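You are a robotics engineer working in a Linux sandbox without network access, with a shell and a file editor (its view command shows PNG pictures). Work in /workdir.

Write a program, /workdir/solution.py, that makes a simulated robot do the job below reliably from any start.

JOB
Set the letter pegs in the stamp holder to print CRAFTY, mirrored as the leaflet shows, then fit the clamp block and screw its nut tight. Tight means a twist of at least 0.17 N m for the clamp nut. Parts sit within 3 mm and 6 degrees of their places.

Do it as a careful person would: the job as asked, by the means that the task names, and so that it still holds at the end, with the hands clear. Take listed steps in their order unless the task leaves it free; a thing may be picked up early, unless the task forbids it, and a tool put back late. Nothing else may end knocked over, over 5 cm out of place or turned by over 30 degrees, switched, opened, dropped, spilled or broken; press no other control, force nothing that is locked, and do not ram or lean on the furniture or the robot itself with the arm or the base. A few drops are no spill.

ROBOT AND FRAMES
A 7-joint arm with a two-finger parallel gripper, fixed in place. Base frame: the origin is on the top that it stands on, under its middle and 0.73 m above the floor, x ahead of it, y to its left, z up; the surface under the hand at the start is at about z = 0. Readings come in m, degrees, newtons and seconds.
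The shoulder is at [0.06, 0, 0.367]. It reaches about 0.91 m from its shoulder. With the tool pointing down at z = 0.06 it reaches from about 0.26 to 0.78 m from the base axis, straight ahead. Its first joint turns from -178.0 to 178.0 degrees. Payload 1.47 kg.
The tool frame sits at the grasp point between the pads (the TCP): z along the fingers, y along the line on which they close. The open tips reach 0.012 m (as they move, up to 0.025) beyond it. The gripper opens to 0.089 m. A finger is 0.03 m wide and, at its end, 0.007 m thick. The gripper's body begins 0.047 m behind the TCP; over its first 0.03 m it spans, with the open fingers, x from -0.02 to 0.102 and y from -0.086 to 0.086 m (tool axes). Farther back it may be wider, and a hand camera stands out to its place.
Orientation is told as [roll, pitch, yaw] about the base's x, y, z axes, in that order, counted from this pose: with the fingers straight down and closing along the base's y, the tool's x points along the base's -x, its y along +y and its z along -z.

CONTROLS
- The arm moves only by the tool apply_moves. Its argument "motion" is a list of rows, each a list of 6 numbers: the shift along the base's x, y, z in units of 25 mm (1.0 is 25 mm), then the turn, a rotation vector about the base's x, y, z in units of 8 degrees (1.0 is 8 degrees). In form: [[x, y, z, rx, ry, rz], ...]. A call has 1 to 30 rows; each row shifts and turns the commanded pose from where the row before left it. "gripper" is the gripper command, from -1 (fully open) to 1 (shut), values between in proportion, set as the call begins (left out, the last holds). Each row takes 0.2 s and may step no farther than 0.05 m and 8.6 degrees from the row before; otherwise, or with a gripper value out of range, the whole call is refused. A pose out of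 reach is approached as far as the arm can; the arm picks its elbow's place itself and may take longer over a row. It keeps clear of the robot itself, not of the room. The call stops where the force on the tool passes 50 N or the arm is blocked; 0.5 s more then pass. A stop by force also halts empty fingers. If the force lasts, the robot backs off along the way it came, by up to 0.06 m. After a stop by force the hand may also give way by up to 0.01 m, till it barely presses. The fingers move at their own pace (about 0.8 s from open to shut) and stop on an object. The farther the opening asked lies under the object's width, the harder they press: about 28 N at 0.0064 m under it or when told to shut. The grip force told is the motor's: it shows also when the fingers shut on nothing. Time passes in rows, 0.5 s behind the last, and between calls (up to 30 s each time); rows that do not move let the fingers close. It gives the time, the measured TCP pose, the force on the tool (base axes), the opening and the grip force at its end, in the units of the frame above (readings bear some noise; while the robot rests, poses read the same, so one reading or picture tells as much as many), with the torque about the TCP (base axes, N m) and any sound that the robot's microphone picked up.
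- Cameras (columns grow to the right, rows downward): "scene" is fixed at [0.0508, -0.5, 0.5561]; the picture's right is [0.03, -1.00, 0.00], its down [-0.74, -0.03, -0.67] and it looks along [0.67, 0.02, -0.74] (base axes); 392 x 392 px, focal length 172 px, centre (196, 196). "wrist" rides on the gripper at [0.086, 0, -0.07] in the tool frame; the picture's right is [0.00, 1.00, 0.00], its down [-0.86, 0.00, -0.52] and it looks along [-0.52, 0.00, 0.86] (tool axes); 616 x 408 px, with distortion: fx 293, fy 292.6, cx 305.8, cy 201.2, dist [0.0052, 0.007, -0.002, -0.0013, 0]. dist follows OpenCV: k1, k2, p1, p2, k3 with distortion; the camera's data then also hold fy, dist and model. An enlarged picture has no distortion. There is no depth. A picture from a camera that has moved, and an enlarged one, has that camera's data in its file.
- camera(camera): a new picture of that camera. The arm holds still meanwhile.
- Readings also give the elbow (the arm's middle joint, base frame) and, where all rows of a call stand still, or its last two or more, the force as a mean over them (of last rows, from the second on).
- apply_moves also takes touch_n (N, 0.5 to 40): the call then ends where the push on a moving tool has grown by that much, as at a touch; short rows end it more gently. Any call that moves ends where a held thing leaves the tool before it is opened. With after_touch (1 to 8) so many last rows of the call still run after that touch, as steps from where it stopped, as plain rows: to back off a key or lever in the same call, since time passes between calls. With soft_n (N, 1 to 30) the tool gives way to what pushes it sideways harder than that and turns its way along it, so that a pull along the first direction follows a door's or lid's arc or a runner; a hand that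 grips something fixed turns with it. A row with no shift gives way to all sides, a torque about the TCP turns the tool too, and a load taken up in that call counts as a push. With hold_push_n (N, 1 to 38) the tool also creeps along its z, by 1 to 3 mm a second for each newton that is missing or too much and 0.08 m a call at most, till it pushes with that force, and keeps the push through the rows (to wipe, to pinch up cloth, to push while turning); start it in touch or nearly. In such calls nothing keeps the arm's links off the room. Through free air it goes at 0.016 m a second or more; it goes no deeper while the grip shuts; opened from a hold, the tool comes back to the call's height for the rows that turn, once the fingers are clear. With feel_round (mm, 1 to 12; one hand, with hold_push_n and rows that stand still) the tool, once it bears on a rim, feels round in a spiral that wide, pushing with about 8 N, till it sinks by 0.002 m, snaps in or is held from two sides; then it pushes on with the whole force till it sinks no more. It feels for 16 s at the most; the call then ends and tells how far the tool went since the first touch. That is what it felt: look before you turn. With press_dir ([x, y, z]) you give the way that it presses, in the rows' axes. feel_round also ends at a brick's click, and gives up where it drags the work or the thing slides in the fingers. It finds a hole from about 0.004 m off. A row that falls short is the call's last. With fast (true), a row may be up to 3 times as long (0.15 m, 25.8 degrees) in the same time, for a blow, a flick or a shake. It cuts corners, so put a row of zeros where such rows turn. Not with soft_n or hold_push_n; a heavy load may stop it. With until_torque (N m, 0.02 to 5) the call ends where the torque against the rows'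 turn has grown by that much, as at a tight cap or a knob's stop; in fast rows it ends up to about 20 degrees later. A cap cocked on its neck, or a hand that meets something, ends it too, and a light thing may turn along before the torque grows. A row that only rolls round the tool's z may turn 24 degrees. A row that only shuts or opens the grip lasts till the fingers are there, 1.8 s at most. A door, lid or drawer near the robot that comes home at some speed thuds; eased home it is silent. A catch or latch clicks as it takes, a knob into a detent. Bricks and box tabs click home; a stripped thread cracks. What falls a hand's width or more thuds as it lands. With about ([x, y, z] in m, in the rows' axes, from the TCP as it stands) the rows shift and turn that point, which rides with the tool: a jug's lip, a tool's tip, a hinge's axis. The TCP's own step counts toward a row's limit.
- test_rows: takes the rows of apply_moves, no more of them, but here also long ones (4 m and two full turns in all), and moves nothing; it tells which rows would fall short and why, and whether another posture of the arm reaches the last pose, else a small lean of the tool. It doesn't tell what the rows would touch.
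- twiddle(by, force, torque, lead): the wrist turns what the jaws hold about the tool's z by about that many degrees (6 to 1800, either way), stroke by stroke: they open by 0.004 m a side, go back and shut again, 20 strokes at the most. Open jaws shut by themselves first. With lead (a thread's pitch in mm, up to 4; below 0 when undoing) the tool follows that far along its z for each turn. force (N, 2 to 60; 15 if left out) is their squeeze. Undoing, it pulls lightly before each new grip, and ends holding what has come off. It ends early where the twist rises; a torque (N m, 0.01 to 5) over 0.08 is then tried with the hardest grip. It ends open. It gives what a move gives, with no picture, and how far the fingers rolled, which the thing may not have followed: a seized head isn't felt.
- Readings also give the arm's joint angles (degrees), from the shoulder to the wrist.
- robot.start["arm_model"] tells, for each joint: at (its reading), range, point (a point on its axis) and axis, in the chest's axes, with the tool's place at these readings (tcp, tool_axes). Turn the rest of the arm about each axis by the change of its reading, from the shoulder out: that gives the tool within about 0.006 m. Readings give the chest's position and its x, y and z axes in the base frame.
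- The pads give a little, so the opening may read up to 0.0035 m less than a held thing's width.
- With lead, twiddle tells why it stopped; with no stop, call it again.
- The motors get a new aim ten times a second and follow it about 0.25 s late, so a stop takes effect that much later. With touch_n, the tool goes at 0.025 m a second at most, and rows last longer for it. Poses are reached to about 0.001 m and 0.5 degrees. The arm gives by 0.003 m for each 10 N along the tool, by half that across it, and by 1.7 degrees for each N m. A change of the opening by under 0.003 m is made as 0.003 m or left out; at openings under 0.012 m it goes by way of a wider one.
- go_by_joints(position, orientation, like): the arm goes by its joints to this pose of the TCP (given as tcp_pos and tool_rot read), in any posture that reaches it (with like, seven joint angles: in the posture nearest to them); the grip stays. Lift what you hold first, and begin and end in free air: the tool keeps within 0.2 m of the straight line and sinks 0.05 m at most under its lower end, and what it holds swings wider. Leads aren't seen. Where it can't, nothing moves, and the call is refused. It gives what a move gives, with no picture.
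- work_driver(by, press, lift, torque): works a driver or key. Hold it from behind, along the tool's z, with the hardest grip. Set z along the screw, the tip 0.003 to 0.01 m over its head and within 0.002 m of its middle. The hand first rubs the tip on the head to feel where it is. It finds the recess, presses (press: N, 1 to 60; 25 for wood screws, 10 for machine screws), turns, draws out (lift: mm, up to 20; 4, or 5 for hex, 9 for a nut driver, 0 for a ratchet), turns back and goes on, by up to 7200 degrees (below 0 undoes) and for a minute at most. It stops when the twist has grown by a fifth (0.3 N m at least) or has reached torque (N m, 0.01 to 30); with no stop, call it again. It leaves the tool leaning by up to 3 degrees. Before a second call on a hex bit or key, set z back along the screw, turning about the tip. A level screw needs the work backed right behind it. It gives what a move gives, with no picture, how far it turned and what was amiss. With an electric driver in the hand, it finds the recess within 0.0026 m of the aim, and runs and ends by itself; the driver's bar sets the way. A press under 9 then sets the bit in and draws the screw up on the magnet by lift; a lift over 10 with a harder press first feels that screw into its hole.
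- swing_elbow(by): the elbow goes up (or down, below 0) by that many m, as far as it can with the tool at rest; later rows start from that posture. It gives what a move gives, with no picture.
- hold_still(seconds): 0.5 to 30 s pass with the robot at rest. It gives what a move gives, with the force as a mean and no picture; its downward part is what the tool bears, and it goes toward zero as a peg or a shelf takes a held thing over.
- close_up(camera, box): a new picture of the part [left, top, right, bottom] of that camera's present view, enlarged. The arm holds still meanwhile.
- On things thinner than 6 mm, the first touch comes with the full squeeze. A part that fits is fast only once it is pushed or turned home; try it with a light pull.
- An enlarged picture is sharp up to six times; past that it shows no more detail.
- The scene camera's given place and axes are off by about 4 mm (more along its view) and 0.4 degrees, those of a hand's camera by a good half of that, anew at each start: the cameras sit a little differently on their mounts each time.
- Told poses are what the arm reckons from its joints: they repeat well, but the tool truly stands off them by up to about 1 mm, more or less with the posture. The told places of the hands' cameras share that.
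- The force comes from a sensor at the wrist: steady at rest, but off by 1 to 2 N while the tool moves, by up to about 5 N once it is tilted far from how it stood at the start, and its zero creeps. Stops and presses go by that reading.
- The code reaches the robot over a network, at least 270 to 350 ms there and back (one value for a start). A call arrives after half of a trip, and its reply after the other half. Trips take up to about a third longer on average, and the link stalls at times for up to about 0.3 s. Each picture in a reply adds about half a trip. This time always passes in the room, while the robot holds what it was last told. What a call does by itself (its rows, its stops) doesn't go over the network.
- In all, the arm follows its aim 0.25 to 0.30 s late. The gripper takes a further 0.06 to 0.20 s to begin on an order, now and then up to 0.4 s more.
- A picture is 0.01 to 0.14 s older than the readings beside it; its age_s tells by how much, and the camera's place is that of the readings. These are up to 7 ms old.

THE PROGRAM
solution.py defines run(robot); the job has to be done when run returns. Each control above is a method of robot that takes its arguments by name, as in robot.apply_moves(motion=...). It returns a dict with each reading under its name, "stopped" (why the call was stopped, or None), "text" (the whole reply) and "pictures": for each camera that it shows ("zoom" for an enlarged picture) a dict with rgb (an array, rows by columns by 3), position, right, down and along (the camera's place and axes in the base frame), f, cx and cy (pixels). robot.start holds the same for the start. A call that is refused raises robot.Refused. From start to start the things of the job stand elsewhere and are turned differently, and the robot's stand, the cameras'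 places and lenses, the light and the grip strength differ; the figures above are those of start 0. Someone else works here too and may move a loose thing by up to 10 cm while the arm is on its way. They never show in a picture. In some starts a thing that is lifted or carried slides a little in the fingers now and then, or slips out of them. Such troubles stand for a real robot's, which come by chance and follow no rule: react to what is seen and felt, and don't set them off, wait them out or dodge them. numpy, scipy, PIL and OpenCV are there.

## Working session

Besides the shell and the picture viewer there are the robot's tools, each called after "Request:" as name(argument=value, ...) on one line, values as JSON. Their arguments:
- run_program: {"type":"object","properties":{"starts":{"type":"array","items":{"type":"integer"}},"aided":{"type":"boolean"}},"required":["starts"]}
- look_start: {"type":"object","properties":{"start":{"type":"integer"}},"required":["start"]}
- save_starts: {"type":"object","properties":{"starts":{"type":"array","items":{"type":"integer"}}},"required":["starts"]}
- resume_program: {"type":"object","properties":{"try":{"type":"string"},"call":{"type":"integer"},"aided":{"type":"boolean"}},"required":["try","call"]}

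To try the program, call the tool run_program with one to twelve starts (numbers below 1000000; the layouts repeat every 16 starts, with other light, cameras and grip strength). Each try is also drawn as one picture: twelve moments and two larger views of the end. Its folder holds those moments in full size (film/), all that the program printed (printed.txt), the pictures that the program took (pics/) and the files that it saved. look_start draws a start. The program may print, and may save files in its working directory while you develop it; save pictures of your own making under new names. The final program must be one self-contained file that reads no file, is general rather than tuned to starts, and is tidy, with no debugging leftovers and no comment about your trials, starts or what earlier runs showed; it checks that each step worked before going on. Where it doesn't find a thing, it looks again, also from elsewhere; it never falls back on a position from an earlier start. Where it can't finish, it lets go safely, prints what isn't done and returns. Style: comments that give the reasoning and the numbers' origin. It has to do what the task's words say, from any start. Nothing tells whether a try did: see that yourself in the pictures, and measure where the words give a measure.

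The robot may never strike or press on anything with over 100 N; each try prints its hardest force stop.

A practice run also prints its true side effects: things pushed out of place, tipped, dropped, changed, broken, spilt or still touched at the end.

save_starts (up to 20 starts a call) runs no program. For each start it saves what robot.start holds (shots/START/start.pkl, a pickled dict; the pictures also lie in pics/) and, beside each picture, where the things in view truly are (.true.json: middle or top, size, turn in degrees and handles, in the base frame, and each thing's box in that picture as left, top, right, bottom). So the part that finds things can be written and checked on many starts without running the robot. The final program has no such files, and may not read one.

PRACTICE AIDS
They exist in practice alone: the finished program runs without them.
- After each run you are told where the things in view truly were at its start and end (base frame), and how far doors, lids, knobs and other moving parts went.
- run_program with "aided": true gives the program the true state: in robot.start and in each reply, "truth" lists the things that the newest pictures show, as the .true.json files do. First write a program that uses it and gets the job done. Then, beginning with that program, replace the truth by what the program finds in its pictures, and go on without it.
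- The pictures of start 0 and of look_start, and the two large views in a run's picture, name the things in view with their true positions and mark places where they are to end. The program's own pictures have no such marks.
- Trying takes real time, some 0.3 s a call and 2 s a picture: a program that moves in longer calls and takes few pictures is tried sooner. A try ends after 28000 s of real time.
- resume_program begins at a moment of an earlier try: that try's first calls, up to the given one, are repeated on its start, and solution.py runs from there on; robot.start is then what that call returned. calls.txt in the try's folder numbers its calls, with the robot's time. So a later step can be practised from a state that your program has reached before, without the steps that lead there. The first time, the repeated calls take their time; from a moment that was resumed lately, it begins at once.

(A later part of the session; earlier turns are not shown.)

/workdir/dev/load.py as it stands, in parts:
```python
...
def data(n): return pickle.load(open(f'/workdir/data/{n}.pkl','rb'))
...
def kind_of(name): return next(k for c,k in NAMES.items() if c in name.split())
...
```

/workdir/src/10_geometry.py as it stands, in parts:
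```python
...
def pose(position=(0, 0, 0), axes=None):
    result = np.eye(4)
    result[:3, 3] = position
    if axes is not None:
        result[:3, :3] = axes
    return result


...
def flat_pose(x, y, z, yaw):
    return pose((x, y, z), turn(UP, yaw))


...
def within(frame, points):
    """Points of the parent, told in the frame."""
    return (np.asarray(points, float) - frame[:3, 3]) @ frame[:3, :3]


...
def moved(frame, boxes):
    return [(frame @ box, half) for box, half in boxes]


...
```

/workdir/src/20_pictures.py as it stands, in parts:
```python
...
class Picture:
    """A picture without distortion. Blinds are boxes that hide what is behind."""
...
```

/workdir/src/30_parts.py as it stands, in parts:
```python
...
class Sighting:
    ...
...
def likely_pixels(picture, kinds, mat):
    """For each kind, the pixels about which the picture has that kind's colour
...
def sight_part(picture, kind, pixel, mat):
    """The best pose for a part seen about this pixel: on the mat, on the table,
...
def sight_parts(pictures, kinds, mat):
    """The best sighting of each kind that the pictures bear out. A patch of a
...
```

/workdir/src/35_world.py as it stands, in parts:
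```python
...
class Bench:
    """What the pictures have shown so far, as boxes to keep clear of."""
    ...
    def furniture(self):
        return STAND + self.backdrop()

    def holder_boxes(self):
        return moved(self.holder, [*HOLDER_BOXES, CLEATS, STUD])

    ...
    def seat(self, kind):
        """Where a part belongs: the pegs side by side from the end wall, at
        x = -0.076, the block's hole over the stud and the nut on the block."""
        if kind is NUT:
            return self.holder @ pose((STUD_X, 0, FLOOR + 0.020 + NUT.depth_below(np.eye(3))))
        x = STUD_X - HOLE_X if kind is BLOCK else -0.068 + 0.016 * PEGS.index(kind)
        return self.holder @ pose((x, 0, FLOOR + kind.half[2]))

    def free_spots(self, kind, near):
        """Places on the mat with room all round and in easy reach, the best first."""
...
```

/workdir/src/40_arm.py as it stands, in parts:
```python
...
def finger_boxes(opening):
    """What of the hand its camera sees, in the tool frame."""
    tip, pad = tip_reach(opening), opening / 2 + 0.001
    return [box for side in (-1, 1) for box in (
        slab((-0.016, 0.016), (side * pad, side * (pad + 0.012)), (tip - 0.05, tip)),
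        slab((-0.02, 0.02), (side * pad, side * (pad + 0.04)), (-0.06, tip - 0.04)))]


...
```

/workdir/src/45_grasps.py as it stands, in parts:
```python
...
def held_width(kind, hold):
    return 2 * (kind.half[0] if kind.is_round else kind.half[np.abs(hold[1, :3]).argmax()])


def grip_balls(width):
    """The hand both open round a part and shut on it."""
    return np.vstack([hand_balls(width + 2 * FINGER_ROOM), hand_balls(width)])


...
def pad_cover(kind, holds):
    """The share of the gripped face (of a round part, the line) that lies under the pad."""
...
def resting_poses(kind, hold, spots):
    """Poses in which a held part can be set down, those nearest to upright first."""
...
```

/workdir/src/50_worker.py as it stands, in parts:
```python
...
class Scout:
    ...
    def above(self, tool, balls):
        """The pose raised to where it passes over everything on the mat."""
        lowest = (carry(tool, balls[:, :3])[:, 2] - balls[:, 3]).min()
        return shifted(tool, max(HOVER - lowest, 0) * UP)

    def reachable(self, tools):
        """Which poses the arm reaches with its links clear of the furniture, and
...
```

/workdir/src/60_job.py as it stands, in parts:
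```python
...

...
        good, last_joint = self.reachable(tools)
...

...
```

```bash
        found = sight_parts(pictures, loose, bench.mat)
        for kind, sighting in found.items():
            bench.parts[kind] = sighting.frame_like(bench.parts.get(kind))
        return found

    def find_mat(self):
        """From the fixed camera; failing that, the hand camera looks all round."""
        arm = self.arm
        pictures = [Picture(each) for each in arm.state["pictures"].values()]
        for _ in range(5):
            mat, share = search_mat(pictures)
            if share > 0.45:
                return mat
            now = polar(arm.tool, arm.state["joint angles"][6])
            arm.follow(arc(now, np.r_[now[:3], wrap(now[3] + 80) * 0.9, now[4:]]))
            pictures.append(Picture(arm.robot.camera(camera="wrist")["pictures"]["wrist"]))
        raise Trouble("the mat is nowhere to be seen")

    def survey(self):
        """Finds the mat, the holder, the leaflet and the parts."""
        self.bench = bench = Bench(self.find_mat())
        side = np.sign(within(bench.mat, self.arm.tool[:3, 3])[0]) or 1
        shots = [shot for x, y in ((0.19, -0.07), (0.19, 0.11), (-0.19, 0.11), (-0.19, -0.07))
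                 for shot in self.shots_over(side * x, y)]
        pictures = [self.develop(shot) for shot in shots]
        bench.mat, _ = fit_mat(pictures, search_mat(pictures)[0])
        self.gains = white_balance(pictures, bench.mat)
        self.calibrate()
        pictures = [self.develop(shot) for shot in shots]
        bench.leaflet = find_leaflet([Picture(data, self.mount, 1.0, fingers) for data, fingers in shots], bench.mat)
        self.note([self.develop(shot) for shot in shots])

    def calibrate(self):
        """Looks at the holder with the hand upright and turned four ways, which
        shows where the hand's axis truly lies in the camera's view."""
        bench, shots = self.bench, []
        stations = [(-0.03, 0.15, 90), (-0.03, 0.105, 180), (0.03, 0.15, 270), (0.03, 0.105, 0)]
        tools = [[bench.mat @ pose((x, 0, z), turn(UP, spin + extra) @ FINGERS_DOWN) for extra in (0, 25, -25)]
                 for x, z, spin in stations]
        for index in np.argsort(self.reachable([each[0] for each in tools])[1]):
            if self.go_to_first(tools[index]) is not None:
                shots.append(self.shoot(self.arm.box_about(carry(bench.mat, (0, 0, 0.03)), 0.075)))
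        holder, self.mount, share = fit_holder([self.develop(shot) for shot in shots], bench.mat)
        if len(shots) < 3 or share < 0.6:
            raise Trouble("the holder is not seen clearly")
        bench.holder = holder
        bench.mat = flat_pose(*holder[:2, 3], 0, heading(holder[:3, 0]))

    def search(self, kind, near):
        """Looks for a part, first about the given place and then all over the bench."""
        self.bench.parts.pop(kind, None)
        near = within(self.bench.mat, near)[:2]
        places = sorted(itertools.product((-0.36, -0.12, 0.12, 0.36), (-0.24, -0.06, 0.12)),
                        key=lambda place: np.linalg.norm(place - near))
        for place in [near, *places]:
            if kind in self.note([self.develop(shot) for shot in self.shots_over(*place)]):
                return
        raise Trouble(f"{kind.name} is nowhere to be seen")
EOF
cat > src/60_job.py <<'EOF'
# ---------------------------------------------------------------- the job

NUT_PITCH = 1.75        # mm a turn
NUT_TORQUE = 0.25       # N m: half as much again as is asked for, and well short of stripping


class Fitter(Scout):
    """Takes the parts one by one and puts them into the holder."""

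    def room_for(self, tools, balls, without):
        """The room that the hand has on its way straight down to each pose."""
        boxes = self.bench.obstacles(without)
        room = [clearance([shifted(tool, rise * UP) for tool in tools], balls, boxes) for rise in (0, 0.015, 0.03, 0.06)]
        grounded = clearance(tools, balls, self.bench.ground()) < LEAST_ROOM - 0.001
        return np.where(grounded, -1, np.min(room, 0))

    def best_first(self, tools, balls, without):
        """The indices of the poses that the hand can come down to, by room and ease."""
        room = self.room_for(tools, balls, without)
        good, last_joint = self.reachable(tools)
        cost = np.abs(last_joint - self.arm.state["joint angles"][6]) / 180 - 400 * np.minimum(room, 0.01)
        return [k for k in np.argsort(cost) if good[k] and room[k] > LEAST_ROOM]

    def grasps(self, kind):
        """Holds worth trying, each with whether it takes the part straight into the holder."""
        frame = self.bench.parts[kind]
        if frame[2, 2] > 0.9:
            holds = fitting_holds(kind)
            tools = [frame @ np.linalg.inv(hold) for hold in holds]
            for k in self.best_first(tools, grip_balls(held_width(kind, holds[0])), kind):
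                if self.reachable([self.bench.seat(kind) @ np.linalg.inv(holds[k])])[0][0] or kind.is_round:
                    yield holds[k], True
        for hold in relay_holds(kind, frame, self.bench):
            if self.best_first([frame @ np.linalg.inv(hold)], grip_balls(held_width(kind, hold)), kind):
                yield hold, False

    def inspect(self, kind):
        """A lying peg is looked at from one end, to see which end bears the letter."""
        frame = self.bench.parts[kind]
        tools = view_poses(frame[:3, 3], 0.19, heading(frame[:3, 2]) + np.arange(0, 360, 30), (-25, -10, -40, 10))
        facing = [abs(unit(within(frame, (tool @ CAMERA)[:3, 3]))[2]) for tool in tools]
        if self.go_to_view(tools, 200 * np.maximum(0.6 - np.array(facing), 0)):
            if kind not in self.note([self.picture_of(frame[:3, 3], 0.05)]):
                self.search(kind, frame[:3, 3])

    def come_over(self, kind):
        """Brings the open hand over the part, till a fresh picture shows it where it was expected."""
        bench = self.bench
        for _ in range(6):
            if kind in PEGS and abs(bench.parts[kind][2, 2]) < 0.5:
                self.inspect(kind)
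            expected = bench.parts[kind]
            for hold, direct in itertools.islice(self.grasps(kind), 25):
                tool, balls = expected @ np.linalg.inv(hold), grip_balls(held_width(kind, hold))
                if self.go_to_first([self.above(tool, balls)], [[tool]]) is not None:
                    break
            else:
                raise Trouble(f"the hand cannot get at {kind.name}")
            self.arm.open_to(held_width(kind, hold) + 2 * FINGER_ROOM)
            if kind not in self.note([self.picture_of(expected[:3, 3], 0.055)]):
                self.search(kind, expected[:3, 3])
                continue
            frame = bench.parts[kind]
            if (gap(frame, expected) < 0.012 and np.linalg.norm(turn_between(expected, frame)) < 15
                    and self.room_for([frame @ np.linalg.inv(hold)], balls, kind)[0] > LEAST_ROOM - 0.001):
                return hold, direct
        raise Trouble(f"{kind.name} is not seen in the same place twice")

    def pick(self, kind):
        """Lifts a part; tells whether it is held so that it can go into the holder."""
        arm = self.arm
        hold, direct = self.come_over(kind)
        width, frame = held_width(kind, hold), self.bench.parts[kind]
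        tool = frame @ np.linalg.inv(hold)
        arm.move(self.above(tool, grip_balls(width)))
        if not arm.move(tool, touch_n=6):
            raise Trouble(f"the hand met something on its way down to {kind.name}")
        arm.open_to(0)
        # The pads give, so the opening may read up to 3.5 mm less than the width.
        if not -0.0035 < arm.opening - width < 0.0015:
            raise Trouble(f"the fingers did not close on the faces of {kind.name}")
        self.held, self.hold = kind, hold.copy()
        self.hold[[0, 2], 3] = within(arm.tool, frame[:3, 3])[[0, 2]]
        del self.bench.parts[kind]
        self.lift()
        return direct

    def lift(self):
        self.arm.move(self.above(self.arm.tool, self.balls()), step=0.02)
        self.check_grip()

    def check_grip(self):
        if self.held and self.arm.opening < held_width(self.held, self.hold) - 0.005:
            raise Trouble(f"{self.held.name} slipped out of the fingers")

    def let_go(self):
        """Opens the fingers and draws them off; the part is taken to be where they left it."""
        kind, self.held = self.held, None
        self.bench.parts[kind] = self.arm.tool @ self.hold
        self.arm.open_to(held_width(kind, self.hold) + 2 * FINGER_ROOM)
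        self.lift()

    def look_at_hold(self, radius):
        """Measures how the part sits in the fingers now: it may have slid or swivelled."""
        self.check_grip()
        tool = self.arm.tool
        picture = self.picture_of(carry(tool, self.hold[:3, 3] + 0.015 * UP), radius)
        sighting = sight_held(picture, self.held, tool, self.hold)
        if sighting.score < SURE - 0.1:
            raise Trouble(f"{self.held.name} is not seen clearly in the fingers")
        self.hold = np.linalg.inv(tool) @ sighting.frame_like(tool @ self.hold)
        return picture

    def set_down(self, look=True):
        """Stands the held part on a free spot of the mat, as near to upright as the hold allows."""
        arm, kind = self.arm, self.held
        balls = grip_balls(held_width(kind, self.hold))
        for _ in range(4):
            for frames in resting_poses(kind, self.hold, self.bench.free_spots(kind, arm.tool[:3, 3])):
                tools = [frame @ np.linalg.inv(self.hold) for frame in frames]
                order = self.best_first(tools, balls, kind)[:3]
                index = self.go_to_first([self.above(tools[k], self.balls()) for k in order], [[tools[k]] for k in order])
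                if index is not None:
                    frame = frames[order[index]]
                    break
            else:
                raise Trouble(f"there is no place to set {kind.name} down")
            if look:
                self.note([self.look_at_hold(0.07)])
            tool = frame @ np.linalg.inv(self.hold)
            if self.room_for([tool], self.balls(), kind)[0] > LEAST_ROOM or not look:
                break
        arm.move(self.above(tool, self.balls()))
        arm.move(shifted(tool, -0.003 * UP), touch_n=4)
        self.check_grip()
        self.let_go()

    def line_up(self, kind, offset=(0, 0, 0)):
        """Brings the held part over its seat, by a picture that shows both; gives
        the tool's pose with the part seated, shifted by the offset."""
        arm, bench = self.arm, self.bench

        def seated(spin=0):
            return bench.seat(kind) @ flat_pose(*offset, spin) @ np.linalg.inv(self.hold)

        spins = [0]
        if kind.is_round:
            # The wrist starts near one end of its range, to have the rest for the first turn.
            spins = np.arange(0, 360, 10)
            good, last_joint = self.reachable([seated(spin) for spin in spins])
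            spins = spins[np.argsort(np.abs(last_joint + 140) + 1000 * ~good)][:6]
        index = self.go_to_first([self.above(seated(spin), self.balls()) for spin in spins],
                                 [[seated(spin)] for spin in spins])
        if index is None:
            raise Trouble(f"the arm cannot bring {kind.name} to the holder")
        picture = self.look_at_hold(0.06)
        picture.blinds += [(arm.tool @ self.hold, kind.half + 0.001), *bench.part_boxes()]
        bench.holder = follow_holder(picture, bench.holder)
        tool = seated(spins[index])
        slid = within(arm.tool @ self.hold, carry(arm.tool, (0, 0, tip_reach(arm.opening))))
        if not fits_still(kind, slid, angle(tool[:3, 2], -UP)):
            raise Trouble(f"{kind.name} has slid too far in the fingers")
        arm.move(self.above(tool, self.balls()))
        return tool

    def lower_onto_floor(self, kind, offset=(0, 0, 0)):
        """Lowers a peg or the block between the rails; if it lands on something
        else, it is lifted and lined up anew."""
        arm = self.arm
        for _ in range(3):
            tool = self.line_up(kind, offset)
            # The rails' friction takes a few newtons, so a touch counts from 9 N on.
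            arm.move(shifted(tool, -0.004 * UP), touch_n=9)
            self.check_grip()
            if arm.tool[2, 3] - tool[2, 3] < 0.002:
                return
            self.lift()
        raise Trouble(f"{kind.name} does not go down between the rails")

    def fit_peg(self, kind):
        """Down 3 mm beside its place, then along the channel against its neighbour."""
        self.lower_onto_floor(kind, (0.003, 0, 0))
        self.arm.shift(0.0008 * UP)
        self.arm.shift(-0.0042 * self.bench.holder[:3, 0], step=0.002, touch_n=4)
        self.let_go()

    def fit_block(self, kind):
        self.lower_onto_floor(kind)
        self.let_go()

    def fit_nut(self, kind):
        """Starts the nut on the thread with a light push, then runs it down and tightens it."""
        arm = self.arm
        tool = self.line_up(kind)
        arm.move(tool, touch_n=4)
        self.check_grip()
        start, axis = arm.tool, pose((arm.tool @ self.hold)[:3, 3])
        arm.follow([axis @ flat_pose(0, 0, 0, -degrees) @ np.linalg.inv(axis) @ start for degrees in range(8, 281, 8)],
                   hold_push_n=4)
        self.let_go()
        self.tighten()

    def tighten(self):
        arm, bench = self.arm, self.bench
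        hold = fitting_holds(NUT)[0]
        height = (bench.parts[NUT] @ np.linalg.inv(hold))[2, 3]
        arm.move(pose((*bench.seat(NUT)[:2, 3], height), swing(arm.tool[:3, 2], -UP) @ arm.tool[:3, :3]), touch_n=6)
        for _ in range(6):
            arm.state = arm.robot.twiddle(by=720, lead=NUT_PITCH, torque=NUT_TORQUE)
            if "torque" in str(arm.state["stopped"]):
                break
        self.lift()
        bench.parts[NUT] = bench.seat(NUT)

    def is_seated(self, kind):
        """Whether a fresh picture shows the part in its place."""
        bench = self.bench
        seat = bench.seat(kind)
        picture = self.picture_of(seat[:3, 3], 0.05)
        picture.blinds += bench.part_boxes(kind) + moved(bench.holder, HOLDER_BOXES)
        sighting = sight_seated(picture, kind, seat)
        if sighting.score < SURE - 0.1:
            return False
        bench.parts[kind] = frame = sighting.frame_like(seat)
        # Half of the 3 mm and 6 degrees that the job allows.
        return gap(frame, seat) < 0.0015 and np.linalg.norm(turn_between(seat, frame)) < 3

    def recover(self):
        """Leaves the hand empty and clear of everything."""
        arm = self.arm
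        if self.held:
            try:
                self.lift()
                self.set_down(look=False)
            except Trouble:
                self.held = None
        if arm.opening < 0.03:
            arm.open_to(0.034)
        self.lift()

    def install(self, kind):
        fit = {BLOCK: self.fit_block, NUT: self.fit_nut}.get(kind, self.fit_peg)
        for _ in range(10):
            try:
                if kind not in self.bench.parts:
                    self.search(kind, self.arm.tool[:3, 3])
                if not self.pick(kind):
                    self.set_down()
                    continue
                fit(kind)
                if self.is_seated(kind):
                    self.fitted.append(kind)
                    return
                raise Trouble(f"{kind.name} is not in its place")
            except Trouble as trouble:
                print(f"Trying again: {trouble}.")
                self.recover()
        raise Trouble(f"{kind.name} could not be fitted")


def run(robot):
    fitter = Fitter(robot)
    order = [*PEGS, BLOCK, NUT]
    try:
        fitter.survey()
        for kind in order:
            fitter.install(kind)
        print("The stamp is set and its nut is tight.")
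    except (Trouble, robot.Refused) as trouble:
        print(f"Not done: {', '.join(kind.name for kind in order if kind not in fitter.fitted)} ({trouble}).")
    fitter.arm.shift(0.05 * UP)
EOF
python3 - <<'EOF'
s=open('/workdir/src/30_parts.py').read()
s=s.replace('''        twins = [frame @ pose(axes=twin) for twin in kind.twins]
        marks = [self.mark_contrast(twin) for twin in twins]
        self.frame = twins[int(np.argmax(marks))]
''','''        twins = [frame @ pose(axes=twin) for twin in kind.twins]
        marks = [self.mark_contrast(twin) for twin in twins]
        self.frame = twins[int(np.argmax(marks))]
        self.twins = [twin for twin, mark in zip(twins, marks) if mark > max(marks) - 0.05]
''')
s=s.replace('''    def mark_contrast(self, frame):''','''    def frame_like(self, former):
        """Of the poses that look alike in this picture, the one nearest to the former."""
        frames = self.twins
        if self.kind is BLOCK:
            frames = [frame @ pose(axes=turn(EX, 180 * (frame[2, 2] < -0.3))) for frame in frames]
            frames += [frame @ pose(axes=turn(EX, 180)) for frame in frames if frame[2, 2] < 0.3]
        if former is None:
            return frames[0]
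        if self.kind.is_round:
            return pose(self.frame[:3, 3], swing(former[:3, 2], self.frame[:3, 2]) @ former[:3, :3])
        return min(frames, key=lambda frame: np.linalg.norm(turn_between(former, frame)))

    def mark_contrast(self, frame):''')
a=s.index('def refine'); b=s.index('def beyond_mat')
s=s[:a]+'''def fit_part(picture, kind, place, spreads, reach=0.003):
    """Fits a part's edges to a picture; place(numbers) gives the part's pose."""
    frame = place(np.zeros(len(spreads)))
    shows_relief = unit(within(frame, picture.eye))[2] * kind.relief_side > 0.3 and abs(frame[2, 2]) > 0.4
    numbers, share = fit_edges(kind.all_edges if shows_relief else kind.edges, [picture],
                               lambda numbers: (place(numbers), np.eye(4)), spreads, np.geomspace(reach, 0.0008, 5))
    return Sighting(kind, place(numbers), picture, share)


def refine(picture, kind, frame, leaning):
    """Fits a resting part; only one that leans may change its tilt."""
    support = frame[2, 3] - kind.depth_below(frame[:3, :3])

    def place(numbers):
        axes = turn(numbers[2:], 1) @ frame[:3, :3]
        return pose((*(frame[:2, 3] + numbers[:2]), support + kind.depth_below(axes)), axes)

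    tilt = 10 if leaning else 1e-3
    return fit_part(picture, kind, place, (0.005, 0.005, tilt, tilt, 10))


def sight_held(picture, kind, tool, hold):
    """Between flat pads a part can only slide along them and swivel about the
    line of the jaws. Far-off poses are tried if the expected one doesn't fit."""
    def fit(slide, swivel, spread):
        def place(numbers):
            return tool @ pose(hold[:3, 3] + slide + numbers[:3], turn(EY, swivel + numbers[3]) @ hold[:3, :3])

        return fit_part(picture, kind, place, (spread, 0.0005, spread, 1500 * spread))

    best = fit(np.zeros(3), 0, 0.002)
    if best.score < 0.8:
        others = [fit(np.array([x, 0, z]), swivel, 0.005)
                  for x in (-0.005, 0, 0.005) for z in (0, 0.004, 0.009) for swivel in (-30, -12, 0, 12, 30)]
        best = max(best, *others, key=lambda each: each.score - 0.03 * (each is not best))
    return best


def sight_seated(picture, kind, seat):
    """Fits a part that should be in its seat."""
    def place(numbers):
        return seat @ pose(numbers[:3], turn(EY, numbers[3]))

    return fit_part(picture, kind, place, (0.003, 0.001, 0.0005, 2), reach=0.004)


'''+s[b:]
open('/workdir/src/30_parts.py','w').write(s)
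s=open('/workdir/src/25_bench.py').read()
s=s.replace('''def find_leaflet''','''def follow_holder(picture, holder):
    """The holder as one picture shows it: it has a little play between its
    cleats, and the arm's errors change with its posture."""
    def model(numbers):
        return holder @ flat_pose(numbers[0], numbers[1], 0, numbers[2]), np.eye(4)

    numbers, share = fit_edges(HOLDER_EDGES, [picture], model, (0.001, 0.001, 0.3),
                               (0.002, 0.001, 0.0007), HOLDER_BOXES)
    return model(numbers)[0] if share > 0.5 else holder


def find_leaflet''')
open('/workdir/src/25_bench.py','w').write(s)
s=open('/workdir/src/45_grasps.py').read()
s=s.replace('''def uprightness''','''def fits_still(kind, tips, tilt):
    """Whether a part can go into the holder with the tips at this place in its frame."""
    if kind is NUT:
        return abs(tips[0]) < 0.008 and abs(tips[1]) < 0.008 and tips[2] < 0.001 and tilt < 5
    if kind is BLOCK:
        return tips[0] > -0.005 and 0 < tips[2] - 0.015 * np.sin(np.radians(tilt)) < 0.007
    return 0.0075 < tips[0] < 0.015 and -0.003 < tips[2] < 0.01 and tilt < 5


def uprightness''')
open('/workdir/src/45_grasps.py','w').write(s)
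EOF
cat > dev/t_survey.py <<'EOF'
exec(open('/workdir/dev/load.py').read())
C=pickle.load(open('/workdir/data/calib.pkl','rb')); ims=[]
for n in map(int,sys.argv[1:]) if len(sys.argv)>1 else range(16):
    d=data(n); h,mount,g=C[n]; mat=h.copy(); mat[2,3]=0; t0=time.time()
    T=d['truth']['stamp leaflet']; B=Bench(mat); B.holder=h; B.leaflet=flat_pose(*T['centre'][:2],0,T['yaw'])@pose((0,-.1,0))
    pics=[Picture(p,mount,g,B.furniture()+B.holder_boxes()+moved(p['tool'],finger_boxes(p['opening']))) for p in d['pics'] if p['tag']=='survey']
    F=sight_parts(pics,KINDS,mat); line=f'{n} {time.time()-t0:.1f}s '
    for k in KINDS:
        T=d['truth'][true_name(k)]; c=np.array(T['centre'])
        if k not in F: line+=f' MISSING {k.name}'; continue
        s=F[k]; e=np.linalg.norm(s.frame[:3,3]-c)*1e3; tilt=angle(s.frame[:3,2],UP); dy=wrap(heading(s.frame[:3,0])-T['yaw'])*(k is not NUT and T['tilt']<45)
        if k is BLOCK: tilt=min(tilt,180-tilt)
        if e>4.5 or abs(tilt-T['tilt'])>6 or abs(dy)>6 or s.score<.75:
            line+=f' [{k.name} e{e:.0f} tilt{tilt:.0f}/{T["tilt"]} dy{dy:.0f} s{s.score:.2f}]'; ims.append(crop(s.picture,s,180,[f'{n} {k.name} {s.score:.2f}']))
    print(line,'worst %.2f'%min(s.score for s in F.values()))
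if ims: sheet(ims[:50],10)
EOF
python3 dev/t_survey.py
```

```text
0 6.3s  worst 0.81
1 7.9s  [peg Y e2 tilt90/90 dy0 s0.75] worst 0.75
2 10.5s  worst 0.81
3 6.4s  worst 0.76
4 7.0s  worst 0.76
5 7.0s  worst 0.83
6 7.2s  worst 0.82
7 8.3s  worst 0.82
8 8.7s  worst 0.77
9 8.0s  worst 0.82
10 8.6s  worst 0.80
11 9.6s  worst 0.79
12 9.6s  worst 0.78
13 6.9s  MISSING peg F worst 0.89
14 7.6s  worst 0.79
15 8.0s  worst 0.81
```

```bash
cd /workdir && cat > /tmp/a.py <<'EOF'
exec(open('/workdir/dev/load.py').read())
C=pickle.load(open('/workdir/data/calib.pkl','rb')); ims=[]
n=13; d=data(n); h,mount,g=C[n]; mat=h.copy(); mat[2,3]=0
T=d['truth']['stamp leaflet']; B=Bench(mat); B.holder=h; B.leaflet=flat_pose(*T['centre'][:2],0,T['yaw'])@pose((0,-.1,0))
c=np.array(d['truth']['orange letter peg']['centre']); print(within(mat,c), within(mat,B.leaflet[:3,3]))
for p in d['pics']:
    if p['tag']!='survey': continue
    pic=Picture(p,mount,g,B.furniture()+B.holder_boxes()+moved(p['tool'],finger_boxes(p['opening'])))
    for k,px in likely_pixels(pic,[PEGS[2]],mat):
        s=sight_part(pic,k,px,mat); print(px,s.score,s.terms,(s.frame[:3,3]-c)*1e3)
EOF
python3 /tmp/a.py
cat > dev/t_plan.py <<'EOF'
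exec(open('/workdir/dev/load.py').read())
C=pickle.load(open('/workdir/data/calib.pkl','rb'))
class R:
    def __init__(s,n): s.start=pickle.load(open(f'/workdir/shots/{n}/start.pkl','rb'))
for n in map(int,sys.argv[1:]) if len(sys.argv)>1 else range(16):
    d=data(n); h,mount,g=C[n]; mat=h.copy(); mat[2,3]=0
    T=d['truth']['stamp leaflet']; B=Bench(mat); B.holder=h; B.leaflet=flat_pose(*T['centre'][:2],0,T['yaw'])@pose((0,-.1,0))
    for p in d['pics']:
        if 'peg' in p['tag'] or 'clamp' in p['tag']:
            k=kind_of(p['tag']); s=sight_parts([Picture(p,mount,g)],[k],mat)[k]; B.parts[k]=s.frame_like(None)
    W=Fitter(R(n)); W.bench=B
    for k in [*PEGS,BLOCK,NUT]:
        t=time.time(); frame=B.parts[k]
        for hold,direct in W.grasps(k):
            tool=frame@np.linalg.inv(hold); balls=grip_balls(held_width(k,hold))
            if W.reachable([W.above(tool,balls)])[0][0]: break
        else: print(n,k.name,'NONE',frame[:3,3],within(mat,frame[:3,3]),frame[2,:3]); continue
        room=W.room_for([tool],balls,k)[0]
        if not direct or room<0.005:
            line=f'{n} {k.name} {"direct" if direct else "relay"} up {frame[2,2]:.2f} r {np.hypot(*frame[:2,3]):.2f} room {room*1e3:.1f} w {held_width(k,hold)*1e3:.0f} pitch {np.degrees(np.arcsin(tool[2,0])):.0f} cover {pad_cover(k,hold[None])[0]:.2f}'
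            if not direct:
                for frames in resting_poses(k,hold,B.free_spots(k,frame[:3,3])):
                    tools=[f@np.linalg.inv(hold) for f in frames]; o=W.best_first(tools,balls,k)
                    if o: line+=f' -> up {frames[0][2,2]:.1f} pitch {np.degrees(np.arcsin(tools[0][2,0])):.0f} n {len(o)}'; break
                else: line+=' NO PUT'
            print(line,'%.1fs'%(time.time()-t))
        B.parts[k]=B.seat(k)
EOF
python3 dev/t_plan.py
```

```text
[ 0.32 -0.03  0.01] [-0.02  0.17  0.  ]
[265.5   1.5] 0.07120458664560957 [0.42 1.   0.57 0.   0.31] [10.28  9.69 -2.  ]
[301.5 261.5] 0.6279353764103004 [0.66 0.97 0.   0.4  1.  ] [3.02 2.38 4.81]
[265.5 273.5] 0.47321290139507977 [0.49 0.74 0.18 0.   1.  ] [-5.98  0.85  0.  ]
0 peg A relay up 1.00 r 0.55 room 6.5 w 16 pitch 0 cover 0.57 -> up 1.0 pitch 0 n 17 0.9s
1 peg Y relay up -0.00 r 0.73 room 10.1 w 16 pitch -10 cover 0.55 -> up 0.0 pitch -10 n 17 0.5s
1 clamp nut relay up 1.00 r 0.75 room 74.6 w 25 pitch 10 cover 0.84 -> up 1.0 pitch 10 n 16 0.9s
2 peg Y relay up 1.00 r 0.57 room 9.3 w 16 pitch 0 cover 0.61 -> up 1.0 pitch -0 n 17 0.8s
2 peg T relay up 1.00 r 0.26 room 17.7 w 16 pitch -10 cover 0.71 -> up 1.0 pitch -10 n 17 0.9s
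2 peg A relay up 1.00 r 0.38 room 7.1 w 20 pitch -0 cover 0.57 -> up 1.0 pitch 0 n 16 0.9s
2 clamp block relay up -0.01 r 0.49 room 7.2 w 50 pitch 10 cover 0.45 -> up 0.0 pitch 10 n 16 0.4s
3 peg F relay up 1.00 r 0.69 room 11.0 w 16 pitch -0 cover 0.71 -> up 1.0 pitch -0 n 17 0.9s
3 peg A relay up 0.00 r 0.63 room 7.4 w 16 pitch -10 cover 0.43 -> up 0.0 pitch -10 n 15 0.5s
3 peg R relay up 1.00 r 0.88 room 22.0 w 20 pitch 50 cover 0.59 -> up 1.0 pitch 50 n 11 0.8s
4 peg R relay up -0.00 r 0.59 room 45.9 w 20 pitch 50 cover 0.27 -> up 1.0 pitch -40 n 11 0.3s
4 clamp block relay up 1.00 r 0.27 room 30.8 w 50 pitch 10 cover 0.59 -> up 1.0 pitch 10 n 16 0.5s
5 peg Y relay up 1.00 r 0.76 room 39.5 w 16 pitch 10 cover 0.71 -> up 1.0 pitch 10 n 16 0.7s
6 peg Y relay up 1.00 r 0.81 room 10.9 w 20 pitch 30 cover 0.65 -> up 1.0 pitch 30 n 15 0.7sTraceback (most recent call last):
  File "/workdir/dev/t_plan.py", line 10, in <module>
    k=kind_of(p['tag']); s=sight_parts([Picture(p,mount,g)],[k],mat)[k]; B.parts[k]=s.frame_like(None)
                           ~~~~~~~~~~~~~~~~~~~~~~~~~~~~~~~~~~~~~~~~~^^^
KeyError: <__main__.Kind object at 0x7f142d304d50>
```

```bash
cd /workdir; ls -la . src dev; wc -l src/*.py
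```

```text
.:
total 52
drwxr-xr-x  9 agent agent  4096 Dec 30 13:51 .
drwxr-xr-x 22 root  root   4096 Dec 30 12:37 ..
drwxr-xr-x  2 agent agent  4096 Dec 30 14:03 data
drwxr-xr-x  2 agent agent  4096 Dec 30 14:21 dev
drwxr-xr-x  2 agent agent  4096 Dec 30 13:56 pics
drwxr-xr-x 24 agent agent  4096 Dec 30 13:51 runs
drwxr-xr-x 26 agent agent  4096 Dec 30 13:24 shots
-rw-r--r--  1 agent agent 11510 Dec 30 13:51 solution.py
drwxr-xr-x  2 agent agent  4096 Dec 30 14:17 src
drwxr-xr-x  3 agent agent  4096 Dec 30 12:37 start0

dev:
total 88
drwxr-xr-x 2 agent agent 4096 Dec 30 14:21 .
drwxr-xr-x 9 agent agent 4096 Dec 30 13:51 ..
-rw-r--r-- 1 agent agent 2503 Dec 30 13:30 base.py
-rw-r--r-- 1 agent agent 1337 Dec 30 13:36 bp.py
-rw-r--r-- 1 agent agent  352 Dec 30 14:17 calib.py
-rw-r--r-- 1 agent agent  584 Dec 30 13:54 cleat.py
-rw-r--r-- 1 agent agent 3805 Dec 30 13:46 collect.py
-rw-r--r-- 1 agent agent 1947 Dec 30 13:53 colstat.py
-rw-r--r-- 1 agent agent 2075 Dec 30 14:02 load.py
-rw-r--r-- 1 agent agent  490 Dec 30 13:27 mont.py
-rw-r--r-- 1 agent agent  886 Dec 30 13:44 plate.py
-rw-r--r-- 1 agent agent  816 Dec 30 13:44 plate2.py
-rw-r--r-- 1 agent agent  736 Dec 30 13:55 show.py
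-rw-r--r-- 1 agent agent 1318 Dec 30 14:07 t_hover.py
-rw-r--r-- 1 agent agent  497 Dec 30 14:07 t_leaf.py
-rw-r--r-- 1 agent agent  813 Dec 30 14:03 t_look.py
-rw-r--r-- 1 agent agent  940 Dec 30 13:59 t_mat.py
-rw-r--r-- 1 agent agent 1790 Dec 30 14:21 t_plan.py
-rw-r--r-- 1 agent agent 1252 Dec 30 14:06 t_size.py
-rw-r--r-- 1 agent agent 1249 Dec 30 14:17 t_survey.py
-rw-r--r-- 1 agent agent 1938 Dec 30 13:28 tri.py
-rw-r--r-- 1 agent agent 2370 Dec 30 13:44 tri2.py

src:
total 104
drwxr-xr-x 2 agent agent  4096 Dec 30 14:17 .
drwxr-xr-x 9 agent agent  4096 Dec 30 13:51 ..
-rw-r--r-- 1 agent agent  2460 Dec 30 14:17 10_geometry.py
-rw-r--r-- 1 agent agent  8628 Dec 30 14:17 20_pictures.py
-rw-r--r-- 1 agent agent  6060 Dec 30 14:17 25_bench.py
-rw-r--r-- 1 agent agent 17633 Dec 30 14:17 30_parts.py
-rw-r--r-- 1 agent agent  3674 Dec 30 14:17 35_world.py
-rw-r--r-- 1 agent agent  9405 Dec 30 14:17 40_arm.py
-rw-r--r-- 1 agent agent  5799 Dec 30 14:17 45_grasps.py
-rw-r--r-- 1 agent agent  8819 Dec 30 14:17 50_worker.py
-rw-r--r-- 1 agent agent 12817 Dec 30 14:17 60_job.py
   96 src/10_geometry.py
  175 src/20_pictures.py
  118 src/25_bench.py
  322 src/30_parts.py
   72 src/35_world.py
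  195 src/40_arm.py
  114 src/45_grasps.py
  164 src/50_worker.py
  271 src/60_job.py
 1527 total
```

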